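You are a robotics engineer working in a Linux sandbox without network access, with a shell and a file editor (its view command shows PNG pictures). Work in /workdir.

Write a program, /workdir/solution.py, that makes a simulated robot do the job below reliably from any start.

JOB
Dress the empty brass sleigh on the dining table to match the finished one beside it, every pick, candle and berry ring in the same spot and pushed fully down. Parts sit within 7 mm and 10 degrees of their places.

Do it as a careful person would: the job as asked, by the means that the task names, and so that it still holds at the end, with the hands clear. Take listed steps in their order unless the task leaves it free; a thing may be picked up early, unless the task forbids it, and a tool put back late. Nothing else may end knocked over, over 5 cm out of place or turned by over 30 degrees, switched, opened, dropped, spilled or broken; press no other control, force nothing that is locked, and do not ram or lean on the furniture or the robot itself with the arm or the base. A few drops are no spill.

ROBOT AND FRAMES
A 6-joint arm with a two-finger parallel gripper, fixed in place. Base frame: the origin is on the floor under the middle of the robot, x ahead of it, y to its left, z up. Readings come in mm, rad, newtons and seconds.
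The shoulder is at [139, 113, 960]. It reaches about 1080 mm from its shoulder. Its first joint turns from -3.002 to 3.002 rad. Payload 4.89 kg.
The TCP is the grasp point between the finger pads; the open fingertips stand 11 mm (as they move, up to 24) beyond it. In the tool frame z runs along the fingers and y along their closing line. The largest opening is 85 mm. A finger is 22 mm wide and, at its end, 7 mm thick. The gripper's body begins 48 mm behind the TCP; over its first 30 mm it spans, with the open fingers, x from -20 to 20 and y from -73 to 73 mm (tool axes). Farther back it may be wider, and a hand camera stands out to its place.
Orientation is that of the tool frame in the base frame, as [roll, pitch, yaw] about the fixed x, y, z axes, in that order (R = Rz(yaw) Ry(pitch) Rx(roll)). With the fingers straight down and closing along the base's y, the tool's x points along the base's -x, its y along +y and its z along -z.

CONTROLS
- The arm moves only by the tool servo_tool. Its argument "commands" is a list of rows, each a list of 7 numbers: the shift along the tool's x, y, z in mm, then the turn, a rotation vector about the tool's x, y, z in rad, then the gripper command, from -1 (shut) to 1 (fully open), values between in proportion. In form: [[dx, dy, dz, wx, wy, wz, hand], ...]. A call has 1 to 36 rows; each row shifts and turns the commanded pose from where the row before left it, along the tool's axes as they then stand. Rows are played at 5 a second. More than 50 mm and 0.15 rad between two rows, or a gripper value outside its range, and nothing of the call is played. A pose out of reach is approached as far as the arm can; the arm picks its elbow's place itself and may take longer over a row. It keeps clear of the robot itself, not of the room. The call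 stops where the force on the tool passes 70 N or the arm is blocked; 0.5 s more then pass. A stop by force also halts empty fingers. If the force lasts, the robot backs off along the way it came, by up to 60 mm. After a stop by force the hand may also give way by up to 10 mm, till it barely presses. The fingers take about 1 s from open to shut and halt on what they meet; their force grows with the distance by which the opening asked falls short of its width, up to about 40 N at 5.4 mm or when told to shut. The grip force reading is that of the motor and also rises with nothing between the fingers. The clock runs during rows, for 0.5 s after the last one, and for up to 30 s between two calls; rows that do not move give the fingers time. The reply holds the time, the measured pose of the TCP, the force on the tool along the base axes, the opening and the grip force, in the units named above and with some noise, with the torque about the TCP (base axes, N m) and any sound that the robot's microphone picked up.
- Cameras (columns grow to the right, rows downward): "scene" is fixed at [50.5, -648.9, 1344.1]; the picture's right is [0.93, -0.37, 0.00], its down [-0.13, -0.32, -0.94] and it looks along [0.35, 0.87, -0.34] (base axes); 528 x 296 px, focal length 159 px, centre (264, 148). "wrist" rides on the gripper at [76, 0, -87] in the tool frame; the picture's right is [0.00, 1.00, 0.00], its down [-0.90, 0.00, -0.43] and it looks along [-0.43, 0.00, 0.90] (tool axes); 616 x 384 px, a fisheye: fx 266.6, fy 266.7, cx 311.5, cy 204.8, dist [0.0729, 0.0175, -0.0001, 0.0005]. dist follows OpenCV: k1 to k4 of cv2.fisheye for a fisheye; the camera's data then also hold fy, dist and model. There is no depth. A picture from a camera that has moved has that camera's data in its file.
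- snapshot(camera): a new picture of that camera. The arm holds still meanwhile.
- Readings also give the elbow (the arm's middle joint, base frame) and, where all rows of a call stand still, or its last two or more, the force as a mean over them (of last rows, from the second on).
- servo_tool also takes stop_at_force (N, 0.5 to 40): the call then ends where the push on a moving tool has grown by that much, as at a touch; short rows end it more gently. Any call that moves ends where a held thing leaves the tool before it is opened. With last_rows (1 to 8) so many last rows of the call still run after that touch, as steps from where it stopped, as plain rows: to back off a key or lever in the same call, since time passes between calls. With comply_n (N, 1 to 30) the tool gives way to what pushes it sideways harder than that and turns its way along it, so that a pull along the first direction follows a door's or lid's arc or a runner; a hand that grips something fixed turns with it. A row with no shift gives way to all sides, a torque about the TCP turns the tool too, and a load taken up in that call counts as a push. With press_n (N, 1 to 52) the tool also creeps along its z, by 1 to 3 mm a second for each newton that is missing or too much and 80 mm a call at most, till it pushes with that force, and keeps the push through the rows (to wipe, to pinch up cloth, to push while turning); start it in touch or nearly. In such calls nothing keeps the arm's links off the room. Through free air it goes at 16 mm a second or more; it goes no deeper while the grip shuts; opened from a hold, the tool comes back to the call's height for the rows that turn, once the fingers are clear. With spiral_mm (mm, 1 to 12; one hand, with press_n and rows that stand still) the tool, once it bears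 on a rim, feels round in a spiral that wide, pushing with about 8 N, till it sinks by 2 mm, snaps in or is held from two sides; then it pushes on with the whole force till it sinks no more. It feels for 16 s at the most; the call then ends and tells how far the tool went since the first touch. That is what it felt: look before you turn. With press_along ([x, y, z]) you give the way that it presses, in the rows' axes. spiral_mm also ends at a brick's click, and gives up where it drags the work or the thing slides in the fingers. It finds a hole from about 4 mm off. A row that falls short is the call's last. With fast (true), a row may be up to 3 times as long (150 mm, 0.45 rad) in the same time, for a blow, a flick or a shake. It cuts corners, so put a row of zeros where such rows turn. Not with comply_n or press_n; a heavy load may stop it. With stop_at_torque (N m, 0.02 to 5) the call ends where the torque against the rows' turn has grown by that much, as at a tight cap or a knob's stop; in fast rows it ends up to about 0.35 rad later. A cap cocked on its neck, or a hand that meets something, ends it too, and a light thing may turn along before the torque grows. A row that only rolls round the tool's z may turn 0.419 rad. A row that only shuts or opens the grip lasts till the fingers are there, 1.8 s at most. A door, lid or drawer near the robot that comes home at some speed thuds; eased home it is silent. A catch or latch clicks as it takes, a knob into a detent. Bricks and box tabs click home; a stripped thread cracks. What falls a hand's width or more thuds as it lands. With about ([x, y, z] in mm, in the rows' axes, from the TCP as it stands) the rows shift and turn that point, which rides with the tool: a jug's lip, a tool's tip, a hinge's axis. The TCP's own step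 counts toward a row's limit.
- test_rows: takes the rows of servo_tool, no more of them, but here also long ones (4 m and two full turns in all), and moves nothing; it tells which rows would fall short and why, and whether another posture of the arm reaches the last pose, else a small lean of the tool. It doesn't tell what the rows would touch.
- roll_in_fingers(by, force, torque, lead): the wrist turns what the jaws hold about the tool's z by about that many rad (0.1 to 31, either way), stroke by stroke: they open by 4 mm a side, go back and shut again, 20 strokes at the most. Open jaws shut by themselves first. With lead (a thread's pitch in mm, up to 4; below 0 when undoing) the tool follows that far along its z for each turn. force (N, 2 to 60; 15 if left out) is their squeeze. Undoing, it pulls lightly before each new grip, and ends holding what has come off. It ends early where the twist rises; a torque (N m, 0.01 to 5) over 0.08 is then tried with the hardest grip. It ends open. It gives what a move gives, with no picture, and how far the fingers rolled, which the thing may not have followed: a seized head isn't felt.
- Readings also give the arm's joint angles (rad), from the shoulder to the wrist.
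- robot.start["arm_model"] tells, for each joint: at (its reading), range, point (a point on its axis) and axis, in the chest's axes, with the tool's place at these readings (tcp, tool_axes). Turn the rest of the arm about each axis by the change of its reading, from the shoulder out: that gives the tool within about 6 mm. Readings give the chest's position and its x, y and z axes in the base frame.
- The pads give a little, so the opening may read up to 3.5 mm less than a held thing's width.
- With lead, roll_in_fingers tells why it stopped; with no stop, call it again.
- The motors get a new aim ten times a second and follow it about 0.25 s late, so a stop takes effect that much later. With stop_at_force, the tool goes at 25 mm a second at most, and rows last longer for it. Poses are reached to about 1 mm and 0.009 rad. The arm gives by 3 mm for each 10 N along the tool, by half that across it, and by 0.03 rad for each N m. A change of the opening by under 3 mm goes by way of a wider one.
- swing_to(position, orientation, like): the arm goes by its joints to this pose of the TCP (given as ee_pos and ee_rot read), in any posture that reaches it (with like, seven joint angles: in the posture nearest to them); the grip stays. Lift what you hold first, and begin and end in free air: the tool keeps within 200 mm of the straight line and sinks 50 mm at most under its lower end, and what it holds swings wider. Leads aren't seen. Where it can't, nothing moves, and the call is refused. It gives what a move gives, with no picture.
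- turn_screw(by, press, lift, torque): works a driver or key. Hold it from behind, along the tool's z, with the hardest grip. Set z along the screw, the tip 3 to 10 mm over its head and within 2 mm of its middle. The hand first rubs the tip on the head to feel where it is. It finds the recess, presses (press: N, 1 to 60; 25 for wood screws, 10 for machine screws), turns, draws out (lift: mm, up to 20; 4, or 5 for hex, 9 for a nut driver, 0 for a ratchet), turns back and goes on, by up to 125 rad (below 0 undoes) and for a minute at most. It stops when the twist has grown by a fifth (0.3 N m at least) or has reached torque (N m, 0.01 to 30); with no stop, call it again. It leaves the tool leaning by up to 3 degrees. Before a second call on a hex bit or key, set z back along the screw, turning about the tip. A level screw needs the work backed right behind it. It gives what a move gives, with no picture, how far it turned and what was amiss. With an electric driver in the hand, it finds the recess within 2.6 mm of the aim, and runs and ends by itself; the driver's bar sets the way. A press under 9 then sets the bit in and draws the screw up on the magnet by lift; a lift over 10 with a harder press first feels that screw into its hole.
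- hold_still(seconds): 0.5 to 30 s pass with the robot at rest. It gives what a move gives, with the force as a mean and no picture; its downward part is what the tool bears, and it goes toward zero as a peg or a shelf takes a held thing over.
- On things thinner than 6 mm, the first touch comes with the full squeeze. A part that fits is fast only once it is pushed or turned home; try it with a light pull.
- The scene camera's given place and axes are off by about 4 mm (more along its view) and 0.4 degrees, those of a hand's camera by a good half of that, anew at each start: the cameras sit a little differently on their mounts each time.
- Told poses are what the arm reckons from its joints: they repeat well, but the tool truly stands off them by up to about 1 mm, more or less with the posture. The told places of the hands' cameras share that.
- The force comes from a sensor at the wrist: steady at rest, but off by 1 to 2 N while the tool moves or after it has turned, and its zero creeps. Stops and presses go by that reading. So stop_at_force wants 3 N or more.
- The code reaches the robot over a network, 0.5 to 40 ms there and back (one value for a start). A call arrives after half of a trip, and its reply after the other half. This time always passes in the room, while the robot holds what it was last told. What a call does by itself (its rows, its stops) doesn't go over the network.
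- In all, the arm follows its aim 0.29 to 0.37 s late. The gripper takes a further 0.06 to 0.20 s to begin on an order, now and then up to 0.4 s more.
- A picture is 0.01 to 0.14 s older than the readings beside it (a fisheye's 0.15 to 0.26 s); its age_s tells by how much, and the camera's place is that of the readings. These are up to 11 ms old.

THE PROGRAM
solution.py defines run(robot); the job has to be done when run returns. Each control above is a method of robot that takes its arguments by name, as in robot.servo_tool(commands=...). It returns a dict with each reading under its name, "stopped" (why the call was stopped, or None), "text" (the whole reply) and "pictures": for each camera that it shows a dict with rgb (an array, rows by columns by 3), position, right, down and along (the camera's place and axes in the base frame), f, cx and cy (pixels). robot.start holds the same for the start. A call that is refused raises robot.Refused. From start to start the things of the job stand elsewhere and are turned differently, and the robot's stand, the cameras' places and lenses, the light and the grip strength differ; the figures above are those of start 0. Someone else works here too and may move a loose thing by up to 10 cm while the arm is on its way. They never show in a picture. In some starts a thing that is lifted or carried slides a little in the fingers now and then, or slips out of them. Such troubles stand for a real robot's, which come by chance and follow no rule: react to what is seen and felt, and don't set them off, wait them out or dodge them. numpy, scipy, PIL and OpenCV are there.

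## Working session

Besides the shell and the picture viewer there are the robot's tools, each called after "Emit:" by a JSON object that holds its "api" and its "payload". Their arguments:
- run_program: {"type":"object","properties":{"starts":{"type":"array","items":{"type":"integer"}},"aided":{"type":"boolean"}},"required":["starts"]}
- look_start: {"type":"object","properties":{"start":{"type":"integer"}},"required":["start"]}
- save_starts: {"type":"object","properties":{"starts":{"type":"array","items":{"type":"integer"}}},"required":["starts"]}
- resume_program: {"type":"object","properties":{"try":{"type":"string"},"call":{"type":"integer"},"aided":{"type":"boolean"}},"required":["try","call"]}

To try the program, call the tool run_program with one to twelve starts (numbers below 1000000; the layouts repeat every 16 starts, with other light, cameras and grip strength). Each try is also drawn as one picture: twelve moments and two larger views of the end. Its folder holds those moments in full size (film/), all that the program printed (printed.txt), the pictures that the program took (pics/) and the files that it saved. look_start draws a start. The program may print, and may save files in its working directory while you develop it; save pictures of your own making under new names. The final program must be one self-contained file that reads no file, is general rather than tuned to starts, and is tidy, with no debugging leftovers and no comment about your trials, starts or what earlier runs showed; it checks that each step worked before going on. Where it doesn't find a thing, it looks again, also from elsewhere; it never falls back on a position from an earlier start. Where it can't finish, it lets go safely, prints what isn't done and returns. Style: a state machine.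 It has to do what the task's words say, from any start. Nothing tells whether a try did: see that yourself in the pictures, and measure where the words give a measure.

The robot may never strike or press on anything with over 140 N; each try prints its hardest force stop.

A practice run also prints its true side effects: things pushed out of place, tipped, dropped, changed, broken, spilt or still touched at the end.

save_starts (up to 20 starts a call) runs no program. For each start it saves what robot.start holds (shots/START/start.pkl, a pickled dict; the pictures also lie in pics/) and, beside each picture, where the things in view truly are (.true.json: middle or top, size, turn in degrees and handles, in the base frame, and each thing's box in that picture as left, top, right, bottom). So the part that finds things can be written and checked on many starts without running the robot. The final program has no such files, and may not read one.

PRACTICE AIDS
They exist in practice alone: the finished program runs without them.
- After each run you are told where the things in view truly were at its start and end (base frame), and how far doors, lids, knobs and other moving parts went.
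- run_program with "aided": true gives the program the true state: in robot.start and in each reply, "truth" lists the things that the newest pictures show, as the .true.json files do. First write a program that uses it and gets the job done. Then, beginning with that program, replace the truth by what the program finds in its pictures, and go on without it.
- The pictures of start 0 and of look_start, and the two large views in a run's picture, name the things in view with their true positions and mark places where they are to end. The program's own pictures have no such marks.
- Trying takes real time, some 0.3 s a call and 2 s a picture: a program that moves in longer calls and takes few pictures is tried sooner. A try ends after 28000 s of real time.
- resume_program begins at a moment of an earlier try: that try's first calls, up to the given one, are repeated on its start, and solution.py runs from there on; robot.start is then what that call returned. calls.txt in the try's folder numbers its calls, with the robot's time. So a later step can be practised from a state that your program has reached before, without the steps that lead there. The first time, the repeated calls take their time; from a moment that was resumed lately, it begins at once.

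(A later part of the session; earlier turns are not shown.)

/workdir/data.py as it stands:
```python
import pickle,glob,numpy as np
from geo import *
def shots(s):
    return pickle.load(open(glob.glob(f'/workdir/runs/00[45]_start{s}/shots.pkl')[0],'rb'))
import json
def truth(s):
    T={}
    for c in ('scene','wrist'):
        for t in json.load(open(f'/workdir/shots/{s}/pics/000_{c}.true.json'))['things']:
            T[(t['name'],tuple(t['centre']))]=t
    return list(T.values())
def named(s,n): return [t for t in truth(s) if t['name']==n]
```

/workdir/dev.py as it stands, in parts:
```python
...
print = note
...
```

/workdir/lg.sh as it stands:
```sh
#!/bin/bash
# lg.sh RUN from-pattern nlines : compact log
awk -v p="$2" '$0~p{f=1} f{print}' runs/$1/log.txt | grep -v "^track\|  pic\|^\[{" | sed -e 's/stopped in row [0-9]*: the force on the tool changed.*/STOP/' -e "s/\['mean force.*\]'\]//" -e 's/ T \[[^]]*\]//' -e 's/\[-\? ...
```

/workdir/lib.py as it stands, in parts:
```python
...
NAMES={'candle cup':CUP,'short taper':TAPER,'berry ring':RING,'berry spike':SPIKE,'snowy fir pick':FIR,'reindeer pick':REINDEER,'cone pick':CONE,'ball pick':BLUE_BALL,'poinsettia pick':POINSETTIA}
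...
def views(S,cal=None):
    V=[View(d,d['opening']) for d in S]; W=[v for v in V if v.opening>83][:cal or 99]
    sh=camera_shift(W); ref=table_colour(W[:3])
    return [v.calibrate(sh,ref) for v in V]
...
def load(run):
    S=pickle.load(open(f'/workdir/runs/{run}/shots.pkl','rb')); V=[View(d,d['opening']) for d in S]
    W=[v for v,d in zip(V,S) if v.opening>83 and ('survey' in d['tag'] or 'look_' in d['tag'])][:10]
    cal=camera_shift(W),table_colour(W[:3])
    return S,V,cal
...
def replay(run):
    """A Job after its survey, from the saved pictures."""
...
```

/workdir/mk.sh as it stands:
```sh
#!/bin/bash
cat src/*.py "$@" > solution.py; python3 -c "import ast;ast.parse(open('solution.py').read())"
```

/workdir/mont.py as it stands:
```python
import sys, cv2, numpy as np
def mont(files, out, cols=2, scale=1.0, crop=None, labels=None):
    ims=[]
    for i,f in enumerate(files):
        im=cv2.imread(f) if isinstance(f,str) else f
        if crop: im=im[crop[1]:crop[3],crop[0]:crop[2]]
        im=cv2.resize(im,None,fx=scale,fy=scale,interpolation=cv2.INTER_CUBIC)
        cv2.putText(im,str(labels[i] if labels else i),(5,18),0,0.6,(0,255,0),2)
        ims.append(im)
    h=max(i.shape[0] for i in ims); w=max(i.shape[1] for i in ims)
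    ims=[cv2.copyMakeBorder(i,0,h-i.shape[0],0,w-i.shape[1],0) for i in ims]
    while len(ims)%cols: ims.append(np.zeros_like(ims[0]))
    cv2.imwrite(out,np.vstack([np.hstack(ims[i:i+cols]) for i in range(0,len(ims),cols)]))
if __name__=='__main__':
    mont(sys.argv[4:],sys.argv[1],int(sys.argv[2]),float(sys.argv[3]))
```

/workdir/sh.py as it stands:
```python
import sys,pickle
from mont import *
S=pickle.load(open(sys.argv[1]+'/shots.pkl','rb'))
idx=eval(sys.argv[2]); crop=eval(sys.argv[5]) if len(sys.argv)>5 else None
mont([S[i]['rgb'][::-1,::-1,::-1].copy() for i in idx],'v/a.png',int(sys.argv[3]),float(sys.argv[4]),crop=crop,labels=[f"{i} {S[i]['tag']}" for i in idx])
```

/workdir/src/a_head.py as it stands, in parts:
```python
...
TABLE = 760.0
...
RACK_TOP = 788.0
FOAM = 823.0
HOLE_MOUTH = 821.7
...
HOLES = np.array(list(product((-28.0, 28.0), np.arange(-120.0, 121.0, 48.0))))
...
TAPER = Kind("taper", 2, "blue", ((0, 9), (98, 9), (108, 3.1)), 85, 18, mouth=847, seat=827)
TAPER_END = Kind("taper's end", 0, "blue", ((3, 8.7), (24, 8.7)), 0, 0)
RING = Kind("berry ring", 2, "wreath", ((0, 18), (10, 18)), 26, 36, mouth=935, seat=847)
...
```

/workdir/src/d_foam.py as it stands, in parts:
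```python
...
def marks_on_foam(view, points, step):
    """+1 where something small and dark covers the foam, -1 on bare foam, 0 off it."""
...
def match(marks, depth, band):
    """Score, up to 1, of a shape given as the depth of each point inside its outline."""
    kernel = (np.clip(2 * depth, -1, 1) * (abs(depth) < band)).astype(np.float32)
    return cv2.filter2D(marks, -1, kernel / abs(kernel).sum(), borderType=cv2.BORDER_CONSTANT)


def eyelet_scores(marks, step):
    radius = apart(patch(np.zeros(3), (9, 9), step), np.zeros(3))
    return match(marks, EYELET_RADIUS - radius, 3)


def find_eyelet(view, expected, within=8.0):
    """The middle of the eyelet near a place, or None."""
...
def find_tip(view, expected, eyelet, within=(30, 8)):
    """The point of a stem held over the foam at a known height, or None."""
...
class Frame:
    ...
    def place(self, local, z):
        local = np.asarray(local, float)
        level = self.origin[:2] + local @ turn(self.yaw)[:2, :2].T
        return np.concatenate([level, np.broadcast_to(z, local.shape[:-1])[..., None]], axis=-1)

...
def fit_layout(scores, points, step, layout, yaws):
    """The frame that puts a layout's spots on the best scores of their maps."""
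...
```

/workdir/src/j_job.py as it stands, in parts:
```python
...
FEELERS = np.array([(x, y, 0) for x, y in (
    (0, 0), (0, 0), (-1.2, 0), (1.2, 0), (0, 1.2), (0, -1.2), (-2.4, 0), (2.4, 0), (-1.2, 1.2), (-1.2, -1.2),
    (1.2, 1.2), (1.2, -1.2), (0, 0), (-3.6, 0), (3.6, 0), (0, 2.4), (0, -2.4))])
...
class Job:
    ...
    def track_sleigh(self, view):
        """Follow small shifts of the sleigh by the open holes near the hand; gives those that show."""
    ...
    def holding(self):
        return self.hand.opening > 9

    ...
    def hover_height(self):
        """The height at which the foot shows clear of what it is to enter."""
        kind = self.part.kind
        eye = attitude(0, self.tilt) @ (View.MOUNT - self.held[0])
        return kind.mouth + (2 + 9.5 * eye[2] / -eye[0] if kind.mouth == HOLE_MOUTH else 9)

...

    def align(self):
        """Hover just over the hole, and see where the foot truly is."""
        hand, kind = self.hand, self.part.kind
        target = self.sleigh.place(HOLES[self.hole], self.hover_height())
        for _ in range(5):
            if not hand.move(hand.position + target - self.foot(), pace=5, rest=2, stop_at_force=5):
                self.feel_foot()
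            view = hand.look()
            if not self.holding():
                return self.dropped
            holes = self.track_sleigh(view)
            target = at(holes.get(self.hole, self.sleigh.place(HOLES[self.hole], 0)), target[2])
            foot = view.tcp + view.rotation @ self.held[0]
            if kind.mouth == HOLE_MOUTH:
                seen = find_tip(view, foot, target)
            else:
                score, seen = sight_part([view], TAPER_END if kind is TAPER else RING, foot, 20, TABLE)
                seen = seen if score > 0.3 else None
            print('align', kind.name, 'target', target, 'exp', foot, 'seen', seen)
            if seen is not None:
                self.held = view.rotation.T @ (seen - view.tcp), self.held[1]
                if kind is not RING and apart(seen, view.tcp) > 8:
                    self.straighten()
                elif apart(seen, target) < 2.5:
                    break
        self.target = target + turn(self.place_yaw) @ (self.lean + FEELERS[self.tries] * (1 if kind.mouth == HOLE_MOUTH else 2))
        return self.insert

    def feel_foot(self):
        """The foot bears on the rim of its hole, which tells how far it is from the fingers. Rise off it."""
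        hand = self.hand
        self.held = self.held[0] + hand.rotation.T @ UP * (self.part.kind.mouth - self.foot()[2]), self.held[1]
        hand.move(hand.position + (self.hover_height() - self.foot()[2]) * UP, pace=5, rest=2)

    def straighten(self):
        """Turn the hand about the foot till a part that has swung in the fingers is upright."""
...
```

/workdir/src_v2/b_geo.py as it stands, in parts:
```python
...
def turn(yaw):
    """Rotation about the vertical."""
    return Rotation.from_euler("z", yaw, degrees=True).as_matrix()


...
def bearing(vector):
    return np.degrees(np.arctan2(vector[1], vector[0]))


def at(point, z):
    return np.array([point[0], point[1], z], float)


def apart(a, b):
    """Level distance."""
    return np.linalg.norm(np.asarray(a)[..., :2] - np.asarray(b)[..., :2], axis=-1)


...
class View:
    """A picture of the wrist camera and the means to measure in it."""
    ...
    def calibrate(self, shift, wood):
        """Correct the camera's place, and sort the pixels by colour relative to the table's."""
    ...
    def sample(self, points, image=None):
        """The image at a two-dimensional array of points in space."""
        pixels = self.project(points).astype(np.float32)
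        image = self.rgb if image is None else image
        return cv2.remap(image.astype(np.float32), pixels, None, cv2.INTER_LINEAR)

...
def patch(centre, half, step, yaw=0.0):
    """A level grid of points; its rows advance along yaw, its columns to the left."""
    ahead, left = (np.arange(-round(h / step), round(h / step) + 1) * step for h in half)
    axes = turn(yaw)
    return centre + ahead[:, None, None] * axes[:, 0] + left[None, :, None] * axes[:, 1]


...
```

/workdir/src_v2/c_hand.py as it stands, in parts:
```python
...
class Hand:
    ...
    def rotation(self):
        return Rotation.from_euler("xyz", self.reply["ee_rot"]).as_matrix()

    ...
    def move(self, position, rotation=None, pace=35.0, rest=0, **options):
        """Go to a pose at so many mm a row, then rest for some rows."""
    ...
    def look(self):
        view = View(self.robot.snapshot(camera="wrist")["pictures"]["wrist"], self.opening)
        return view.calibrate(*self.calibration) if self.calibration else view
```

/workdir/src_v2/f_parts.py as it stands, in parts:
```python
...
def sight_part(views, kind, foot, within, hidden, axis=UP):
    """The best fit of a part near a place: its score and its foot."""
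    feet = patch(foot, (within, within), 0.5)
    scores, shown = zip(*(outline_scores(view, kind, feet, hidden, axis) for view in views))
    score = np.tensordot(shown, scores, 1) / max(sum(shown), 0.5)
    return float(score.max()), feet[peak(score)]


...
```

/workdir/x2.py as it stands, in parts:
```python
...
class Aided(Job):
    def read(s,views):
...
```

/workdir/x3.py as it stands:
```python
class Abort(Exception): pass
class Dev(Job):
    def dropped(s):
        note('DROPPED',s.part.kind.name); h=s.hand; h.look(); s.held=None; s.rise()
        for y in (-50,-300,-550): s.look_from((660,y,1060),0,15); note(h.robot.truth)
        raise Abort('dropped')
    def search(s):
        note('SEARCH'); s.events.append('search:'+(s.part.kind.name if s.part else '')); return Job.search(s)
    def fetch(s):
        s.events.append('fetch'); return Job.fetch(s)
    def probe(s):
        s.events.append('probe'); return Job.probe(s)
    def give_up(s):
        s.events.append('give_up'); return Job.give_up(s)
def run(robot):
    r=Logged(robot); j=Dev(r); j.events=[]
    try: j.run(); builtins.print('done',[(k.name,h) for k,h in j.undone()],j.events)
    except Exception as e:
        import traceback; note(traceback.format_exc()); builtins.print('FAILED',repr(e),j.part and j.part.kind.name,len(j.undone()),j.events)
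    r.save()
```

View /workdir/v/a.png

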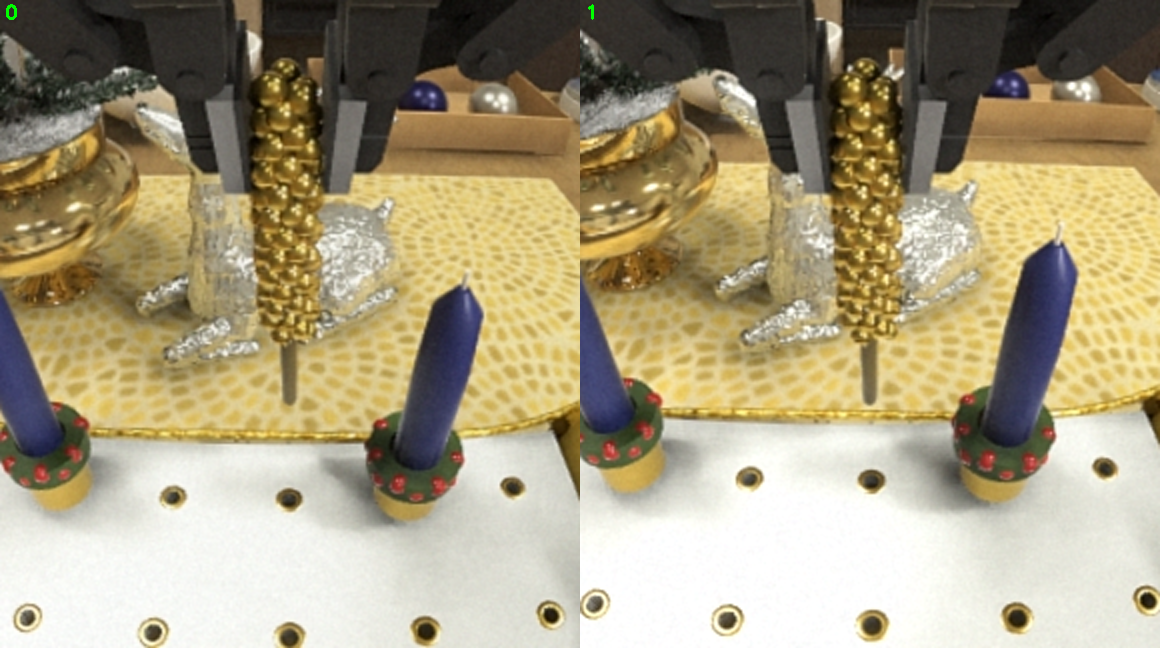

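```bash
cd /workdir && python3 - <<'E'
p='src/j_job.py'; s=open(p).read()
a=s.index("    def align(self):"); b=s.index("    def feel_foot(self):")
s=s[:a]+'''    def see_foot(self, view, hole):
        """Where the held part's foot is in a view, or None."""
        kind, foot = self.part.kind, view.tcp + view.rotation @ self.held[0]
        if kind.mouth == HOLE_MOUTH:
            return find_tip(view, foot, hole)
        score, seen = sight_part([view], TAPER_END if kind is TAPER else RING, foot, 20, TABLE)
        return seen if score > 0.3 else None

    def align(self):
        """Hover just over the hole, and see where the foot truly is."""
        hand, kind, axes = self.hand, self.part.kind, turn(self.place_yaw)
        hole, back = self.sleigh.place(HOLES[self.hole], FOAM), 0
        for _ in range(6):
            hover = at(hole - back * axes[:, 0], self.hover_height())
            if not hand.move(hand.position + hover - self.foot(), pace=5, rest=2, stop_at_force=5):
                self.feel_foot()
            view = hand.look()
            if not self.holding():
                return self.dropped
            hole = self.track_sleigh(view).get(self.hole, self.sleigh.place(HOLES[self.hole], FOAM))
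            seen = self.see_foot(view, hole)
            print('align', kind.name, 'target', hole, 'exp', self.foot(), 'seen', seen)
            if seen is None:
                # A tip that has swung out beyond the foam shows once the hand draws back.
                back = 20 - back
                continue
            self.held, back = (view.rotation.T @ (seen - view.tcp), self.held[1]), 0
            if kind is not RING and apart(seen, view.tcp) > 8:
                self.straighten()
            elif apart(seen, hole) < 2.5:
                break
        self.target = hole + axes @ (self.lean + FEELERS[self.tries] * (1 if kind.mouth == HOLE_MOUTH else 2))
        return self.insert

'''+s[b:]
open(p,'w').write(s)
E
sed -i "s/    def give_up(s):/    def straighten(s):\n        s.events.append('straighten'); return Job.straighten(s)\n    def give_up(s):/" x3.py; ./mk.sh dev.py x3.py
```

```text
(no output)
```

Emit:
{"api": "run_program", "payload": {"starts": [15,25,17,18,19,20,21,22], "aided": true}}

```text
start 15: the program ran to its end; ended at 604 s after 393 calls; force stops 0; side effects: none; picture: runs/017_start15/film.png
truly, at the start (base frame, mm): brass sleigh middle [830.0, -253.0, 822.0], turned -88.0 degrees; poinsettia pick middle [707.0, 94.0, 797.0], turned -89.0 degrees; poinsettia pick middle [708.0, 14.0, 797.0], turned -89.0 degrees; berry spike middle [782.0, 129.0, 835.0], turned -89.0 degrees; berry spike middle [783.0, -21.0, 835.0], turned -89.0 degrees; snowy fir pick middle [857.0, 130.0, 842.0], turned -89.0 degrees; short taper middle [782.0, 55.0, 819.0], turned -89.0 degrees; short taper middle [857.0, 56.0, 819.0], turned -89.0 degrees; snowy fir pick middle [859.0, -20.0, 842.0], turned -89.0 degrees; candle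 cup middle [641.0, 6.0, 790.0], turned -90.0 degrees; candle cup middle [641.0, -61.0, 790.0], turned -90.0 degrees; cone pick middle [641.0, -128.0, 804.0], turned -90.0 degrees; ball pick middle [641.0, -195.0, 800.0], turned -90.0 degrees; ball pick middle [642.0, -262.0, 800.0], turned -90.0 degrees; reindeer pick middle [642.0, -331.0, 813.0], turned -90.0 degrees; berry ring middle [674.0, -475.0, 765.0], turned -78.0 degrees
truly, at the end (base frame, mm): brass sleigh middle [830.0, -253.0, 822.0], turned -88.0 degrees; poinsettia pick middle [798.0, -131.0, 830.0], turned -89.0 degrees; poinsettia pick middle [802.0, -275.0, 830.0], turned -88.0 degrees; berry spike middle [859.0, -226.0, 868.0], turned -127.0 degrees; berry spike middle [860.0, -271.0, 868.0], turned -113.0 degrees; snowy fir pick middle [856.0, -131.0, 874.0], turned -71.0 degrees; short taper middle [859.0, -321.0, 881.0], turned -105.0 degrees; short taper middle [855.0, -177.0, 881.0], turned -100.0 degrees; snowy fir pick middle [861.0, -369.0, 874.0], turned -178.0 degrees; candle cup middle [855.0, -177.0, 822.0], turned -113.0 degrees; candle cup middle [859.0, -321.0, 822.0], turned -141.0 degrees; cone pick middle [801.0, -227.0, 836.0], turned -91.0 degrees; ball pick middle [800.0, -178.0, 832.0], turned -42.0 degrees; ball pick middle [804.0, -322.0, 832.0], turned -156.0 degrees; reindeer pick middle [805.0, -371.0, 845.0], turned -88.0 degrees; berry ring middle [856.0, -177.0, 852.0], turned -40.0 degrees
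done [] []

start 25: the program ran to its end; ended at 73 s after 46 calls; force stops 0; side effects: none; picture: runs/017_start25/film.png
truly, at the start (base frame, mm): brass sleigh middle [799.0, -346.0, 822.0], turned -86.0 degrees; poinsettia pick middle [653.0, 75.0, 797.0], turned -85.0 degrees; poinsettia pick middle [660.0, -5.0, 797.0], turned -85.0 degrees; berry spike middle [726.0, 115.0, 835.0], turned -85.0 degrees; berry spike middle [739.0, -33.0, 835.0], turned -85.0 degrees; snowy fir pick middle [801.0, 122.0, 842.0], turned -85.0 degrees; short taper middle [732.0, 42.0, 819.0], turned -85.0 degrees; short taper middle [806.0, 48.0, 819.0], turned -85.0 degrees; snowy fir pick middle [814.0, -27.0, 842.0], turned -85.0 degrees; candle cup middle [662.0, -109.0, 790.0], turned -87.0 degrees; candle cup middle [666.0, -176.0, 790.0], turned -87.0 degrees; cone pick middle [669.0, -242.0, 804.0], turned -87.0 degrees; ball pick middle [672.0, -309.0, 800.0], turned -87.0 degrees; ball pick middle [676.0, -376.0, 800.0], turned -87.0 degrees; reindeer pick middle [679.0, -445.0, 813.0], turned -87.0 degrees; berry ring middle [682.0, -577.0, 765.0], turned -83.0 degrees
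truly, at the end (base frame, mm): brass sleigh middle [799.0, -346.0, 822.0], turned -86.0 degrees; poinsettia pick middle [653.0, 75.0, 797.0], turned -85.0 degrees; poinsettia pick middle [660.0, -5.0, 797.0], turned -85.0 degrees; berry spike middle [726.0, 115.0, 835.0], turned -85.0 degrees; berry spike middle [739.0, -33.0, 835.0], turned -85.0 degrees; snowy fir pick middle [801.0, 122.0, 842.0], turned -85.0 degrees; short taper middle [732.0, 42.0, 819.0], turned -85.0 degrees; short taper middle [806.0, 48.0, 819.0], turned -85.0 degrees; snowy fir pick middle [814.0, -27.0, 842.0], turned -85.0 degrees; candle cup middle [662.0, -109.0, 790.0], turned -87.0 degrees; candle cup middle [764.0, -356.0, 836.0], turned 143.0 degrees; cone pick middle [669.0, -242.0, 804.0], turned -87.0 degrees; ball pick middle [672.0, -309.0, 800.0], turned -87.0 degrees; ball pick middle [676.0, -376.0, 800.0], turned -87.0 degrees; reindeer pick middle [679.0, -445.0, 813.0], turned -87.0 degrees; berry ring middle [682.0, -577.0, 765.0], turned -83.0 degrees
FAILED Abort('dropped') candle cup 16 []

start 17: the program ran to its end; ended at 627 s after 405 calls; force stops 0; side effects: none; picture: runs/017_start17/film.png
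truly, at the start (base frame, mm): brass sleigh middle [783.0, -339.0, 822.0], turned -91.0 degrees; poinsettia pick middle [650.0, 67.0, 797.0], turned -90.0 degrees; poinsettia pick middle [651.0, -13.0, 797.0], turned -90.0 degrees; berry spike middle [726.0, 102.0, 835.0], turned -90.0 degrees; berry spike middle [727.0, -48.0, 835.0], turned -90.0 degrees; snowy fir pick middle [801.0, 102.0, 842.0], turned -90.0 degrees; short taper middle [726.0, 28.0, 819.0], turned -90.0 degrees; short taper middle [801.0, 28.0, 819.0], turned -90.0 degrees; snowy fir pick middle [802.0, -48.0, 842.0], turned -90.0 degrees; candle cup middle [671.0, -211.0, 790.0], turned -95.0 degrees; candle cup middle [666.0, -277.0, 790.0], turned -95.0 degrees; cone pick middle [660.0, -344.0, 804.0], turned -95.0 degrees; ball pick middle [654.0, -411.0, 800.0], turned -95.0 degrees; ball pick middle [648.0, -478.0, 800.0], turned -95.0 degrees; reindeer pick middle [642.0, -546.0, 813.0], turned -95.0 degrees; berry ring middle [621.0, -629.0, 765.0], turned 79.0 degrees
truly, at the end (base frame, mm): brass sleigh middle [783.0, -339.0, 822.0], turned -91.0 degrees; poinsettia pick middle [758.0, -216.0, 830.0], turned -91.0 degrees; poinsettia pick middle [755.0, -359.0, 830.0], turned -91.0 degrees; berry spike middle [814.0, -314.0, 868.0], turned -136.0 degrees; berry spike middle [812.0, -361.0, 868.0], turned -122.0 degrees; snowy fir pick middle [816.0, -217.0, 875.0], turned -80.0 degrees; short taper middle [810.0, -408.0, 881.0], turned -146.0 degrees; short taper middle [812.0, -264.0, 881.0], turned -103.0 degrees; snowy fir pick middle [807.0, -459.0, 874.0], turned -166.0 degrees; candle cup middle [813.0, -265.0, 822.0], turned -103.0 degrees; candle cup middle [810.0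, -408.0, 822.0], turned -92.0 degrees; cone pick middle [756.0, -311.0, 836.0], turned -92.0 degrees; ball pick middle [757.0, -263.0, 832.0], turned -34.0 degrees; ball pick middle [754.0, -407.0, 832.0], turned -147.0 degrees; reindeer pick middle [753.0, -457.0, 846.0], turned -92.0 degrees; berry ring middle [808.0, -409.0, 852.0], turned 92.0 degrees
done [] []

start 18: the program ran to its end; ended at 11 s after 9 calls; force stops 0; side effects: none; picture: runs/017_start18/film.png
truly, at the start (base frame, mm): brass sleigh middle [916.0, -199.0, 822.0], turned -82.0 degrees; poinsettia pick middle [764.0, 161.0, 797.0], turned -77.0 degrees; poinsettia pick middle [782.0, 83.0, 797.0], turned -77.0 degrees; berry spike middle [830.0, 212.0, 835.0], turned -77.0 degrees; berry spike middle [863.0, 66.0, 835.0], turned -77.0 degrees; snowy fir pick middle [903.0, 229.0, 842.0], turned -77.0 degrees; short taper middle [846.0, 139.0, 819.0], turned -77.0 degrees; short taper middle [919.0, 156.0, 819.0], turned -77.0 degrees; snowy fir pick middle [937.0, 83.0, 842.0], turned -77.0 degrees; candle cup middle [789.0, -18.0, 790.0], turned -95.0 degrees; candle cup middle [783.0, -85.0, 790.0], turned -95.0 degrees; cone pick middle [778.0, -152.0, 804.0], turned -95.0 degrees; ball pick middle [772.0, -219.0, 800.0], turned -95.0 degrees; ball pick middle [766.0, -285.0, 800.0], turned -95.0 degrees; reindeer pick middle [760.0, -354.0, 813.0], turned -95.0 degrees; berry ring middle [795.0, -433.0, 765.0], turned -174.0 degrees
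truly, at the end (base frame, mm): brass sleigh middle [916.0, -199.0, 822.0], turned -82.0 degrees; poinsettia pick middle [764.0, 161.0, 797.0], turned -77.0 degrees; poinsettia pick middle [782.0, 83.0, 797.0], turned -77.0 degrees; berry spike middle [830.0, 212.0, 835.0], turned -77.0 degrees; berry spike middle [863.0, 66.0, 835.0], turned -77.0 degrees; snowy fir pick middle [903.0, 229.0, 842.0], turned -77.0 degrees; short taper middle [846.0, 139.0, 819.0], turned -77.0 degrees; short taper middle [919.0, 156.0, 819.0], turned -77.0 degrees; snowy fir pick middle [937.0, 83.0, 842.0], turned -77.0 degrees; candle cup middle [789.0, -18.0, 790.0], turned -95.0 degrees; candle cup middle [783.0, -85.0, 790.0], turned -95.0 degrees; cone pick middle [778.0, -152.0, 804.0], turned -95.0 degrees; ball pick middle [772.0, -219.0, 800.0], turned -95.0 degrees; ball pick middle [766.0, -285.0, 800.0], turned -95.0 degrees; reindeer pick middle [760.0, -354.0, 813.0], turned -95.0 degrees; berry ring middle [795.0, -433.0, 765.0], turned -174.0 degrees
done [] []

start 19: the program ran to its end; ended at 626 s after 395 calls; force stops 0; side effects: none; picture: runs/017_start19/film.png
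truly, at the start (base frame, mm): brass sleigh middle [886.0, -292.0, 822.0], turned -85.0 degrees; poinsettia pick middle [731.0, 110.0, 797.0], turned -96.0 degrees; poinsettia pick middle [722.0, 30.0, 797.0], turned -96.0 degrees; berry spike middle [810.0, 136.0, 835.0], turned -96.0 degrees; berry spike middle [794.0, -13.0, 835.0], turned -96.0 degrees; snowy fir pick middle [884.0, 128.0, 842.0], turned -96.0 degrees; short taper middle [801.0, 62.0, 819.0], turned -96.0 degrees; short taper middle [876.0, 54.0, 819.0], turned -96.0 degrees; snowy fir pick middle [869.0, -21.0, 842.0], turned -96.0 degrees; candle cup middle [734.0, -92.0, 790.0], turned -91.0 degrees; candle cup middle [733.0, -159.0, 790.0], turned -91.0 degrees; cone pick middle [732.0, -226.0, 804.0], turned -91.0 degrees; ball pick middle [730.0, -293.0, 800.0], turned -91.0 degrees; ball pick middle [729.0, -360.0, 800.0], turned -91.0 degrees; reindeer pick middle [728.0, -429.0, 813.0], turned -91.0 degrees; berry ring middle [756.0, -593.0, 765.0], turned 17.0 degrees
truly, at the end (base frame, mm): brass sleigh middle [886.0, -293.0, 822.0], turned -85.0 degrees; poinsettia pick middle [847.0, -173.0, 830.0], turned -85.0 degrees; poinsettia pick middle [860.0, -316.0, 830.0], turned -84.0 degrees; berry spike middle [911.0, -265.0, 868.0], turned -134.0 degrees; berry spike middle [918.0, -312.0, 868.0], turned -123.0 degrees; snowy fir pick middle [904.0, -168.0, 875.0], turned -78.0 degrees; short taper middle [920.0, -359.0, 881.0], turned -142.0 degrees; short taper middle [907.0, -216.0, 881.0], turned -101.0 degrees; snowy fir pick middle [924.0, -408.0, 874.0], turned -167.0 degrees; candle cup middle [907.0, -215.0, 822.0], turned -103.0 degrees; candle cup middle [920.0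, -359.0, 822.0], turned -131.0 degrees; cone pick middle [856.0, -268.0, 836.0], turned -91.0 degrees; ball pick middle [851.0, -220.0, 832.0], turned -31.0 degrees; ball pick middle [865.0, -364.0, 832.0], turned -145.0 degrees; reindeer pick middle [869.0, -413.0, 845.0], turned -85.0 degrees; berry ring middle [919.0, -359.0, 852.0], turned 51.0 degrees
done [] []

start 20: the program ran to its end; ended at 614 s after 389 calls; force stops 0; side effects: none; picture: runs/017_start20/film.png
truly, at the start (base frame, mm): brass sleigh middle [756.0, -258.0, 822.0], turned -91.0 degrees; poinsettia pick middle [650.0, 117.0, 797.0], turned -98.0 degrees; poinsettia pick middle [639.0, 38.0, 797.0], turned -98.0 degrees; berry spike middle [729.0, 141.0, 835.0], turned -98.0 degrees; berry spike middle [709.0, -7.0, 835.0], turned -98.0 degrees; snowy fir pick middle [804.0, 131.0, 842.0], turned -98.0 degrees; short taper middle [719.0, 68.0, 819.0], turned -98.0 degrees; short taper middle [793.0, 58.0, 819.0], turned -98.0 degrees; snowy fir pick middle [784.0, -18.0, 842.0], turned -98.0 degrees; candle cup middle [652.0, -99.0, 790.0], turned -90.0 degrees; candle cup middle [652.0, -166.0, 790.0], turned -90.0 degrees; cone pick middle [652.0, -233.0, 804.0], turned -90.0 degrees; ball pick middle [652.0, -300.0, 800.0], turned -90.0 degrees; ball pick middle [653.0, -367.0, 800.0], turned -90.0 degrees; reindeer pick middle [653.0, -435.0, 813.0], turned -90.0 degrees; berry ring middle [671.0, -511.0, 765.0], turned -59.0 degrees
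truly, at the end (base frame, mm): brass sleigh middle [756.0, -258.0, 822.0], turned -91.0 degrees; poinsettia pick middle [731.0, -135.0, 830.0], turned -91.0 degrees; poinsettia pick middle [728.0, -278.0, 830.0], turned -91.0 degrees; berry spike middle [787.0, -234.0, 868.0], turned -140.0 degrees; berry spike middle [782.0, -279.0, 868.0], turned -137.0 degrees; snowy fir pick middle [789.0, -137.0, 875.0], turned -82.0 degrees; short taper middle [783.0, -328.0, 881.0], turned -150.0 degrees; short taper middle [786.0, -183.0, 881.0], turned -155.0 degrees; snowy fir pick middle [782.0, -376.0, 874.0], turned -177.0 degrees; candle cup middle [786.0, -184.0, 822.0], turned -102.0 degrees; candle cup middle [783.0, -328.0, 822.0], turned -95.0 degrees; cone pick middle [729.0, -231.0, 836.0], turned -91.0 degrees; ball pick middle [730.0, -182.0, 832.0], turned -33.0 degrees; ball pick middle [727.0, -327.0, 832.0], turned -147.0 degrees; reindeer pick middle [725.0, -376.0, 846.0], turned -92.0 degrees; berry ring middle [785.0, -184.0, 852.0], turned -97.0 degrees
done [] []

start 21: the program ran to its end; ended at 725 s after 480 calls; force stops 0; side effects: none; picture: runs/017_start21/film.png
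truly, at the start (base frame, mm): brass sleigh middle [855.0, -216.0, 822.0], turned -102.0 degrees; poinsettia pick middle [735.0, 191.0, 797.0], turned -95.0 degrees; poinsettia pick middle [729.0, 111.0, 797.0], turned -95.0 degrees; berry spike middle [814.0, 219.0, 835.0], turned -95.0 degrees; berry spike middle [801.0, 70.0, 835.0], turned -95.0 degrees; snowy fir pick middle [889.0, 213.0, 842.0], turned -95.0 degrees; short taper middle [807.0, 145.0, 819.0], turned -95.0 degrees; snowy fir pick middle [877.0, 63.0, 842.0], turned -95.0 degrees; candle cup middle [712.0, -79.0, 790.0], turned -89.0 degrees; candle cup middle [714.0, -146.0, 790.0], turned -89.0 degrees; cone pick middle [715.0, -213.0, 804.0], turned -89.0 degrees; ball pick middle [717.0, -280.0, 800.0], turned -89.0 degrees; ball pick middle [718.0, -347.0, 800.0], turned -89.0 degrees; reindeer pick middle [720.0, -415.0, 813.0], turned -89.0 degrees; berry ring middle [737.0, -492.0, 765.0], turned 57.0 degrees; berry ring middle [731.0, -568.0, 765.0], turned 140.0 degrees
truly, at the end (base frame, mm): brass sleigh middle [855.0, -216.0, 822.0], turned -102.0 degrees; poinsettia pick middle [853.0, -90.0, 830.0], turned -100.0 degrees; poinsettia pick middle [824.0, -231.0, 830.0], turned -95.0 degrees; berry spike middle [890.0, -196.0, 868.0], turned -150.0 degrees; berry spike middle [880.0, -243.0, 868.0], turned -137.0 degrees; snowy fir pick middle [909.0, -103.0, 874.0], turned -95.0 degrees; short taper middle [869.0, -289.0, 881.0], turned -160.0 degrees; short taper middle [898.0, -148.0, 881.0], turned -117.0 degrees; snowy fir pick middle [857.0, -338.0, 874.0], turned -179.0 degrees; candle cup middle [898.0, -148.0, 822.0], turned -110.0 degrees; candle cup middle [869.0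, -289.0, 822.0], turned -101.0 degrees; cone pick middle [834.0, -184.0, 836.0], turned -97.0 degrees; ball pick middle [843.0, -137.0, 832.0], turned -39.0 degrees; ball pick middle [814.0, -278.0, 832.0], turned -152.0 degrees; reindeer pick middle [804.0, -326.0, 845.0], turned -102.0 degrees; berry ring middle [897.0, -147.0, 852.0], turned 27.0 degrees
done [] ['probe', 'probe', 'probe', 'probe', 'probe']

start 22: the program ran to its end; ended at 815 s after 508 calls; force stops 0; side effects: none; picture: runs/017_start22/film.png
truly, at the start (base frame, mm): brass sleigh middle [810.0, -288.0, 822.0], turned -86.0 degrees; poinsettia pick middle [675.0, 61.0, 797.0], turned -79.0 degrees; poinsettia pick middle [690.0, -18.0, 797.0], turned -79.0 degrees; berry spike middle [744.0, 108.0, 835.0], turned -79.0 degrees; berry spike middle [771.0, -39.0, 835.0], turned -79.0 degrees; snowy fir pick middle [818.0, 122.0, 842.0], turned -79.0 degrees; short taper middle [756.0, 35.0, 819.0], turned -79.0 degrees; short taper middle [830.0, 49.0, 819.0], turned -79.0 degrees; snowy fir pick middle [845.0, -26.0, 842.0], turned -79.0 degrees; candle cup middle [652.0, -126.0, 790.0], turned -85.0 degrees; candle cup middle [658.0, -193.0, 790.0], turned -85.0 degrees; cone pick middle [665.0, -260.0, 804.0], turned -85.0 degrees; ball pick middle [671.0, -327.0, 800.0], turned -85.0 degrees; ball pick middle [677.0, -393.0, 800.0], turned -85.0 degrees; reindeer pick middle [684.0, -462.0, 813.0], turned -85.0 degrees; berry ring middle [707.0, -537.0, 765.0], turned -88.0 degrees
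truly, at the end (base frame, mm): brass sleigh middle [810.0, -288.0, 822.0], turned -86.0 degrees; poinsettia pick middle [773.0, -168.0, 830.0], turned -97.0 degrees; poinsettia pick middle [784.0, -312.0, 830.0], turned -79.0 degrees; berry spike middle [838.0, -259.0, 868.0], turned -116.0 degrees; berry spike middle [842.0, -307.0, 868.0], turned -102.0 degrees; snowy fir pick middle [831.0, -163.0, 875.0], turned -62.0 degrees; short taper middle [844.0, -355.0, 881.0], turned -108.0 degrees; short taper middle [833.0, -212.0, 881.0], turned -94.0 degrees; snowy fir pick middle [846.0, -405.0, 875.0], turned -148.0 degrees; candle cup middle [833.0, -212.0, 822.0], turned -93.0 degrees; candle cup middle [844.0, -355.0, 822.0], turned -87.0 degrees; cone pick middle [780.0, -264.0, 836.0], turned -80.0 degrees; ball pick middle [777.0, -216.0, 832.0], turned -23.0 degrees; ball pick middle [788.0, -359.0, 832.0], turned -136.0 degrees; reindeer pick middle [791.0, -408.0, 845.0], turned -86.0 degrees; berry ring middle [832.0, -211.0, 852.0], turned -40.0 degrees
done [] ['fetch', 'search:berry ring', 'fetch', 'search:berry ring', 'fetch', 'search:berry ring', 'fetch', 'search:berry ring', 'probe']
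```

```bash
cd /workdir && ./lg.sh 017_start25 "sight candle" 10 260; for s in 21 22; do grep -E "^(sight|insert|probe|straighten|pressed|stands|Trouble|fetch|SEARCH)" runs/017_start$s/log.txt | sed -e 's/ off.*//' -e 's/\[.*//' | awk '/^sight/{printf "\n%s %s", $2,$3; next} {n=$NF; printf " %s:%.1f", substr($1,1,3), n}'; echo; done; grep -h "^final" runs/017*/log.txt | awk '{k=$2" "$3; if($3 ~ /^[0-9-]/) k=$2; a[k]=a[k]" "$(NF-1)"/"$NF} END{for(k in a) print k":"a[k]}'; ./lg.sh 017_start22 "^fetch" 14 150; python3 sh.py runs/017_start18 "[0,1,2]" 2 1.2
```

```text
sight candle cup 0.89 [667.15, -178.45, 765.3] [667.65, -175.45, 765.3]
  # 29 take<grasp t 46.1 [667.4, -175.6, 864.7] [0.525, -2.29] F [-0.1, -0.4, -0.9] w 43.7 0.0  
  # 30 take<grasp t 49.0 [667.4, -175.4, 819.7] [0.525, -2.29] F [0.4, -0.1, 0.7] w 43.7 0.0  
  # 32 grip<take t 51.0 [667.4, -175.4, 819.8] [0.525, -2.29] F [0.4, 0.2, 0.8] w 26.9 30.9  
  # 33 grasp t 52.7 [667.1, -175.3, 851.4] [0.525, -2.29] F [0.8, -0.1, -0.6] w 26.9 29.9  
  # 34 travel<carry t 53.8 [667.2, -175.2, 897.1] [0.525, -2.29] F [1.2, -0.2, 0.0] w 26.9 30.5  
  # 35 travel<carry t 56.5 [829.8, -410.0, 898.1] [0.515, -3.045] F [-0.1, 0.9, -1.1] w 0.0 23.8 stopped in row 9: the held thing left the tool; the commanded pose is now the measured one ['stopped in row 9: the held thing left the tool; the commanded pose is 
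DROPPED candle cup
  # 37 travel<rise t 57.8 [829.0, -409.7, 1000.2] [0.513, -3.046] F [0.3, 1.0, -1.4] w 0.0 24.3  
  # 38 travel<rise t 59.7 [640.1, -409.9, 1000.3] [0.269, -3.14] F [-0.4, 1.2, -0.4] w 0.0 24.2  

candle cup ins:-0.6 pre:-0.6 sta:1.8
candle cup ins:-0.7 pre:-0.8 sta:1.1
taper 0.89 ins:0.4 pre:0.2 sta:1.6
taper 0.8 ins:0.3 pre:0.2 sta:0.5
berry ring ins:0.3 pre:0.2 sta:1.1
berry ring ins:-0.3 pre:-0.3 sta:0.0
berry spike ins:0.2 pre:0.2 sta:2.1
berry spike ins:0.3 pre:0.3 sta:2.0
fir 0.73 ins:0.3 pre:0.2 sta:7.2
fir 0.7 ins:0.3 pre:0.2 sta:3.6
reindeer 0.8 ins:-0.8 pre:-0.9 sta:2.2
cone 0.74 ins:-0.5 pre:-0.6 sta:0.0
blue ball ins:-0.5 pre:-0.6 sta:1.8
gold ball ins:20.3 pro:0.3 ins:23.3 ins:20.6 pro:-0.2 ins:23.9 ins:23.6 ins:22.6 pro:0.0 ins:23.5 ins:24.1 ins:23.5 ins:-0.2 pre:-0.2 sta:1.8
poinsettia 0.55 ins:21.3 pro:-0.7 ins:21.7 pro:-0.1 ins:23.6 ins:23.8 ins:-0.3 pre:-0.4 sta:1.0
poinsettia 0.57 ins:0.2 pre:0.1 sta:1.8

candle cup ins:-0.9 pre:-0.9 sta:0.7
candle cup ins:-1.1 pre:-1.2 sta:1.0
taper 0.86 ins:-0.0 pre:-0.1 sta:0.7
taper 0.87 ins:0.3 pre:-0.0 sta:1.5
berry ring ins:-0.1 pre:-0.2 sta:0.0 fet:0.0 SEA:0.0 fet:0.0 SEA:0.0 fet:0.0 SEA:0.0 fet:0.0 SEA:0.0
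berry ring ins:-0.0 pre:-0.0 sta:1.4
berry spike ins:0.1 pre:-0.0 sta:2.0
berry spike ins:23.9 ins:-0.0 pre:-0.0 sta:1.4
fir 0.68 ins:0.3 pre:0.2 sta:5.0
fir 0.58 ins:0.5 pre:0.4 sta:1.1
reindeer 0.79 ins:-0.7 pre:-0.8 sta:2.5
cone 0.71 ins:-0.8 pre:-0.8 sta:2.0
blue ball ins:-0.7 pre:-0.8 sta:1.4
gold ball ins:-0.6 pre:-0.7 sta:0.0
poinsettia 0.6 ins:21.4 pro:-0.8 ins:-0.4 pre:-0.5 sta:1.8
poinsettia 0.61 ins:-0.7 pre:-0.8 sta:0.5
blue ball: 0.85/2.0 0.86/1.0 0.85/1.0 0.87/0.0 0.86/0.0 0.86/1.58
fir: 0.63/3.81 0.32/10.12 0.62/2.55 0.34/10.2 0.57/2.55 0.31/3.54 0.56/1.58 0.34/10.2 0.59/5.02 0.35/12.81 0.54/0.0 0.36/10.97
berry spike: 0.49/1.5 0.45/2.83 0.49/2.55 0.47/1.41 0.39/4.3 0.42/2.92 0.48/1.8 0.46/3.35 0.49/4.72 0.49/4.03 0.42/0.0 0.39/1.41
reindeer: 0.51/2.69 0.5/3.04 0.45/4.61 0.51/1.0 0.6/6.02 0.47/3.64
gold ball: 0.57/0.0 0.59/1.41 0.54/2.69 0.59/0.0 0.6/5.02 0.5/0.0
cone: 0.73/1.58 0.75/2.55 0.69/2.69 0.73/2.5 0.75/4.61 0.71/1.8
poinsettia: 0.45/0.0 0.43/1.8 0.48/0.0 0.49/1.58 0.45/2.06 0.43/2.5 0.5/1.8 0.51/2.69 0.45/1.41 0.46/7.0 0.5/0.0 0.43/1.8
berry ring: 0.21/2.55 0.24/2.06 0.23/2.83 0.24/6.02 0.2/2.5 0.26/4.03 0.23/3.54 0.23/2.06 0.25/4.03 0.18/7.02 0.13/1.0 0.22/0.0
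candle cup: 0.19/1.8 0.28/4.61 0.16/4.27 0.26/5.85 0.22/1.58 0.24/3.2 0.15/2.55 0.24/10.77 0.17/3.2 0.25/10.59 0.17/2.83 0.19/9.34
taper: 0.73/1.8 0.75/0.0 0.73/2.55 0.76/1.41 0.72/2.92 0.75/2.5 0.75/0.0 0.77/0.0 0.61/4.74 0.77/2.12 0.74/1.58 0.76/1.12
fetch [709.5, -536.75, 760.0] 5 -25.0 5.58 [655.42, -629.4, 760.0] 0.0
  # 134 travel<rise t 216.7 [846.0, -354.7, 999.9] [0.522, -3.065] F [0.1, 0.1, -0.3] w 42.5 0.1  
  # 135 travel<rise t 218.7 [640.3, -355.3, 1000.4] [0.262, -3.14] F [0.5, -0.1, 0.1] w 42.5 0.1  
  # 136 travel<rise t 220.4 [640.3, -354.0, 1100.1] [0.262, -3.138] F [-0.2, 0.3, -0.2] w 42.5 0.0  
  # 137 grip<rise t 222.2 [640.3, -354.0, 1100.0] [0.262, -3.14] F [0.0, 0.3, -0.1] w 85.3 0.0  
  # 138 grip<fetch t 224.1 [640.3, -354.0, 1100.0] [0.262, -3.14] F [0.2, 0.3, -0.2] w 50.3 0.0  
  # 139 travel<fetch t 226.0 [639.9, -354.9, 897.6] [0.262, -3.138] F [-0.5, -0.4, 0.1] w 50.3 0.1  
  # 140 travel<fetch t 227.9 [708.2, -537.3, 897.4] [0.091, 2.703] F [-0.7, -0.1, -0.2] w 50.3 0.0  
  # 141 travel<fetch t 232.8 [709.3, -535.9, 806.6] [0.084, 2.704] F [0.2, -0.5, 0.5] w 50.3 0.0  
  # 142 take<fetch t 233.6 [709.8, -537.0, 806.7] [0.084, 2.704] F [-0.2, -0.2, 0.3] w 50.3 0.1  
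  # 143 take<fetch t 235.2 [709.8, -536.9, 796.7] [0.087, 2.704] F [-0.3, -0.3, 1.3] w 50.3 0.1 STOP
  # 144 grip<let_go t 236.5 [709.8, -536.8, 796.8] [0.087, 2.702] F [0.0, 0.3, 0.2] w 52.4 0.1  
  # 145 let_go<take t 238.2 [709.4, -536.7, 826.5] [0.087, 2.702] F [-0.3, -0.2, -0.3] w 52.4 0.1  
SEARCH
```

View /workdir/v/a.png

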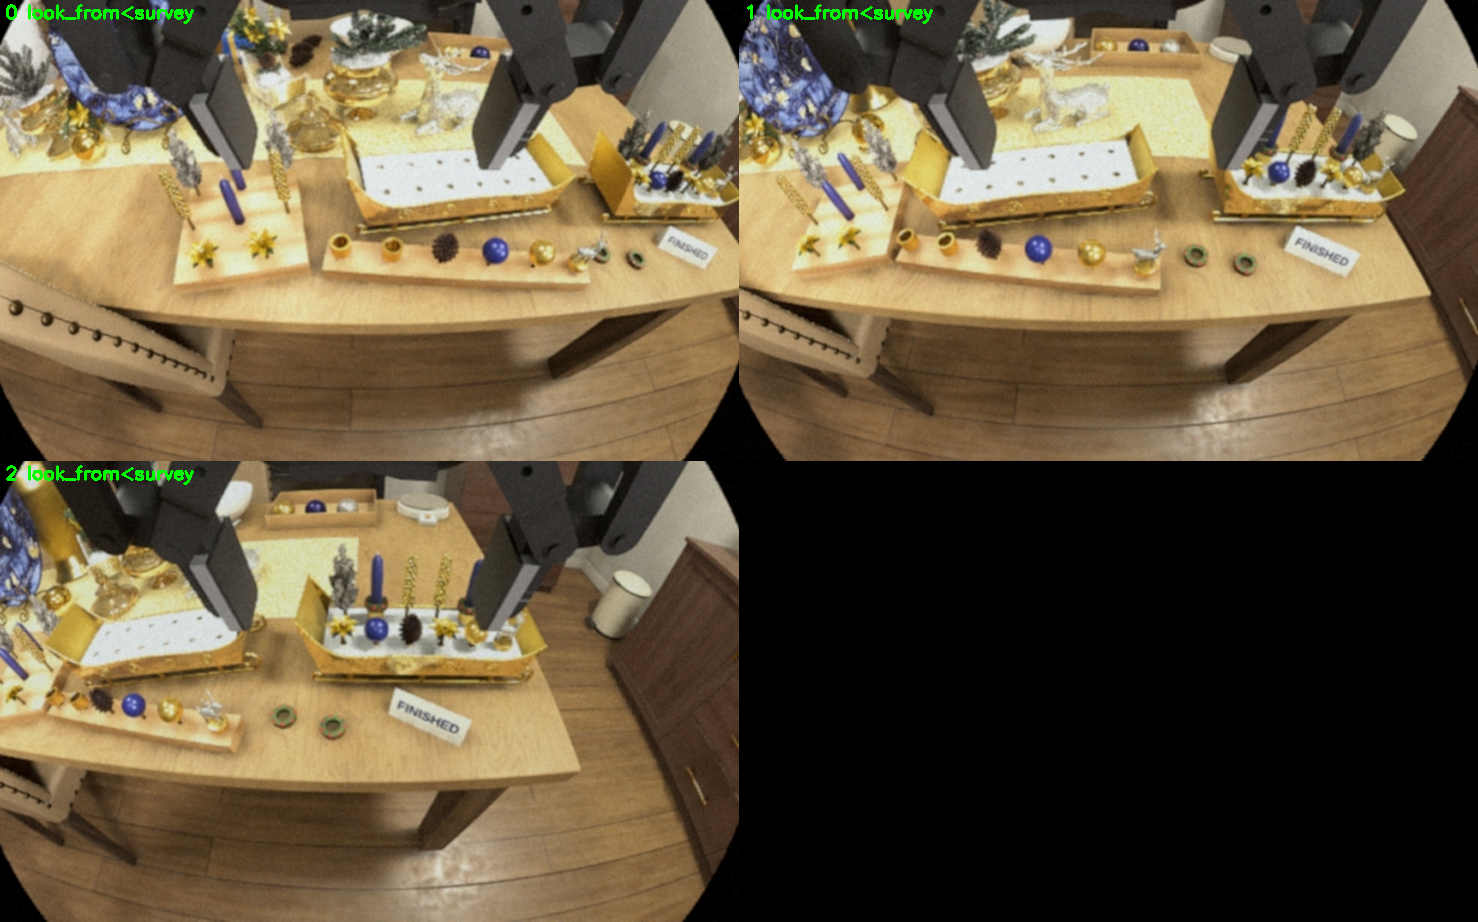

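```bash
cd /workdir && python3 - <<'E'
from lib import *
import re,ast
for run in ('017_start22','017_start21'):
    S=pickle.load(open(f'runs/{run}/shots.pkl','rb')); out=[]
    for i,d in enumerate(S[-40:]):
        v=View(d,d['opening']); T=[t for t in d['truth'] if t['name'] in NAMES]; t=min(T,key=lambda t:apart(t['centre'],v.tcp))
        if 'poins' in t['name'] and apart(t['centre'],v.tcp)<12: out.append(f"{d['tag'][:4]}:{t['yaw']+90:.0f}/{bearing(v.rotation[:,2]):.0f}/w{d['opening']}")
    print(run,*out)
S,V,cal=load('017_start21'); pic=None; on=False
for l in open('runs/017_start21/log.txt'):
    if l.startswith('  pic'): pic=int(l.split()[1])
    m=re.match(r'align (gold ball|poinsettia) target (\[.*?\]) exp (\[.*?\]) seen (\[.*?\]|None)',l)
    if m: t,e,o=[np.array(ast.literal_eval(x)) for x in m.groups()[1:]]; R=turn(bearing(V[pic].rotation[:,2]))
    if l.startswith('insert gold') or l.startswith('insert poins'): print(pic,l.strip()[7:],'hole',t[:2],'tip-tcp',((o-V[pic].tcp)@R).round(1),round(bearing(V[pic].rotation[:,2])))
print(cal)
S,V,cal=load('017_start22'); j=replay('017_start22'); ims=[]
for (F,_),idx,half in ((j.racks[0],9,(130,130)),(j.racks[1],6,(60,220))):
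    v=V[idx].calibrate(*cal); im=np.ascontiguousarray(v.sample(patch(at(F.origin,RACK_TOP),half,0.5,F.yaw))[::-1,::-1,::-1].astype(np.uint8))
    for x in range(-200,201,25):
        cv2.line(im,(0,(half[0]-x)*2),(12,(half[0]-x)*2),(0,255,0)); cv2.line(im,((half[1]-x)*2,0),((half[1]-x)*2,12),(0,255,0))
    cv2.rectangle(im,(2*(half[1]-(112,200)[half[0]==60]),2*(half[0]-(112,25)[half[0]==60])),(2*(half[1]+(112,200)[half[0]==60]),2*(half[0]+(112,25)[half[0]==60])),(255,0,0))
    ims.append(cv2.copyMakeBorder(im,0,521-im.shape[0],0,0,0))
cv2.imwrite('v/a.png',np.hstack(ims))
S=pickle.load(open('runs/017_start18/shots.pkl','rb')); V=views(S)
for v in V:
    points = patch(at((850,-270), FOAM), (260,330), 1.0)
    score = cv2.dilate(eyelet_scores(marks_on_foam(v, points, 1.0), 1.0), np.ones((3, 3)))
    q,F=fit_layout([score]*12,points,1.0,HOLES,np.arange(-25,25.1)); print(q,F,sum(find_eyelet(v,F.place(h,FOAM),4) is not None for h in HOLES))
E
```

```text
017_start22 loca:11/66/w61.2 take:11/66/w61.2 carr:10/60/w43.9 alig:11/60/w43.9 alig:11/60/w43.9 rele:11/59/w51.7 loca:11/47/w61.5 take:11/47/w61.5 carr:-8/39/w43.5 alig:-8/39/w43.5 rele:-7/39/w51.3
017_start21 loca:-5/50/w61.5 take:-5/50/w61.5 carr:-5/45/w44.1 alig:-5/45/w44.1 alig:-5/45/w44.1 alig:-5/45/w44.1 alig:-5/45/w44.1 alig:-5/45/w44.1 rele:-5/45/w51.6 loca:-5/31/w61.5 take:-5/31/w61.5 carr:-10/25/w44.7 alig:-10/25/w44.7 rele:-10/24/w51.3
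83 gold ball short 20.3 off [-1.41, 0.58] [-0.7, 0.0, 0.0] hole [ 816.35 -278.13] tip-tcp [ -1.3   1.  -57.2] -71
84 gold ball short 23.3 off [0.68, -0.81] [-0.7, 0.0, 0.0] hole [ 815.12 -278.01] tip-tcp [ -1.9   0.8 -56.9] -71
85 gold ball short 20.6 off [-1.09, -0.11] [-0.7, 0.0, 0.0] hole [ 816.26 -277.92] tip-tcp [ -2.3   0.8 -56.5] -71
86 gold ball short 23.9 off [-0.04, -0.28] [-0.7, 0.0, 0.0] hole [ 816.42 -277.97] tip-tcp [ -2.3   0.8 -56.7] -71
87 gold ball short 23.6 off [0.57, -0.42] [-0.7, 0.0, 0.0] hole [ 816.62 -277.76] tip-tcp [ -2.    0.8 -56.9] -71
88 gold ball short 22.6 off [-0.34, 0.45] [-0.7, 0.0, 0.0] hole [ 816.59 -277.77] tip-tcp [ -2.3   0.8 -56.8] -71
89 gold ball short 23.5 off [0.36, -0.32] [-0.7, 0.0, 0.0] hole [ 816.59 -277.52] tip-tcp [ -2.5   0.8 -56.8] -71
90 gold ball short 24.1 off [-0.51, 0.47] [-0.7, 0.0, 0.0] hole [ 816.57 -278.15] tip-tcp [ -2.8   0.8 -56.6] -71
91 gold ball short 23.5 off [0.03, 0.05] [-0.7, 0.0, 0.0] hole [ 816.57 -278.15] tip-tcp [ -2.3   0.8 -57. ] -71
92 gold ball short -0.2 off [-0.34, -0.02] [-0.7, 0.0, 0.0] hole [ 816.57 -277.9 ] tip-tcp [ -2.8   0.8 -56.8] -71
97 poinsettia short 21.3 off [-0.54, 0.25] [-1.3, -0.6, 0.0] hole [ 824.61 -230.12] tip-tcp [ -2.6   0.4 -69.1] 45
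98 poinsettia short 21.7 off [-0.32, -0.08] [-1.3, -0.6, 0.0] hole [ 824.86 -230.12] tip-tcp [ -2.1   0.4 -69.8] 45
99 poinsettia short 23.6 off [0.73, 0.19] [-1.3, -0.6, 0.0] hole [ 824.86 -230.12] tip-tcp [ -1.9   0.4 -69.9] 45
100 poinsettia short 23.8 off [0.16, -0.18] [-1.3, -0.6, 0.0] hole [ 824.61 -229.87] tip-tcp [ -2.3   0.4 -69.8] 45
101 poinsettia short -0.31 off [-0.03, -0.02] [-1.3, -0.6, 0.0] hole [ 824.61 -230.12] tip-tcp [ -2.1   0.4 -69.9] 45
106 poinsettia short 0.2 off [-0.47, -0.34] [-1.3, 0.0, 0.0] hole [853.72 -89.28] tip-tcp [ -0.5  -0.7 -69. ] 25
(array([-1.65,  1.64,  0.9 ]), array([235.3 , 192.49, 125.79], dtype=float32))
0.4028994 Frame(origin=array([ 913., -195.,  823.]), yaw=np.float64(7.0)) 8
0.44555125 Frame(origin=array([ 915., -196.,  823.]), yaw=np.float64(7.0)) 8
0.32065025 Frame(origin=array([ 918., -198.,  823.]), yaw=np.float64(7.0)) 2
```

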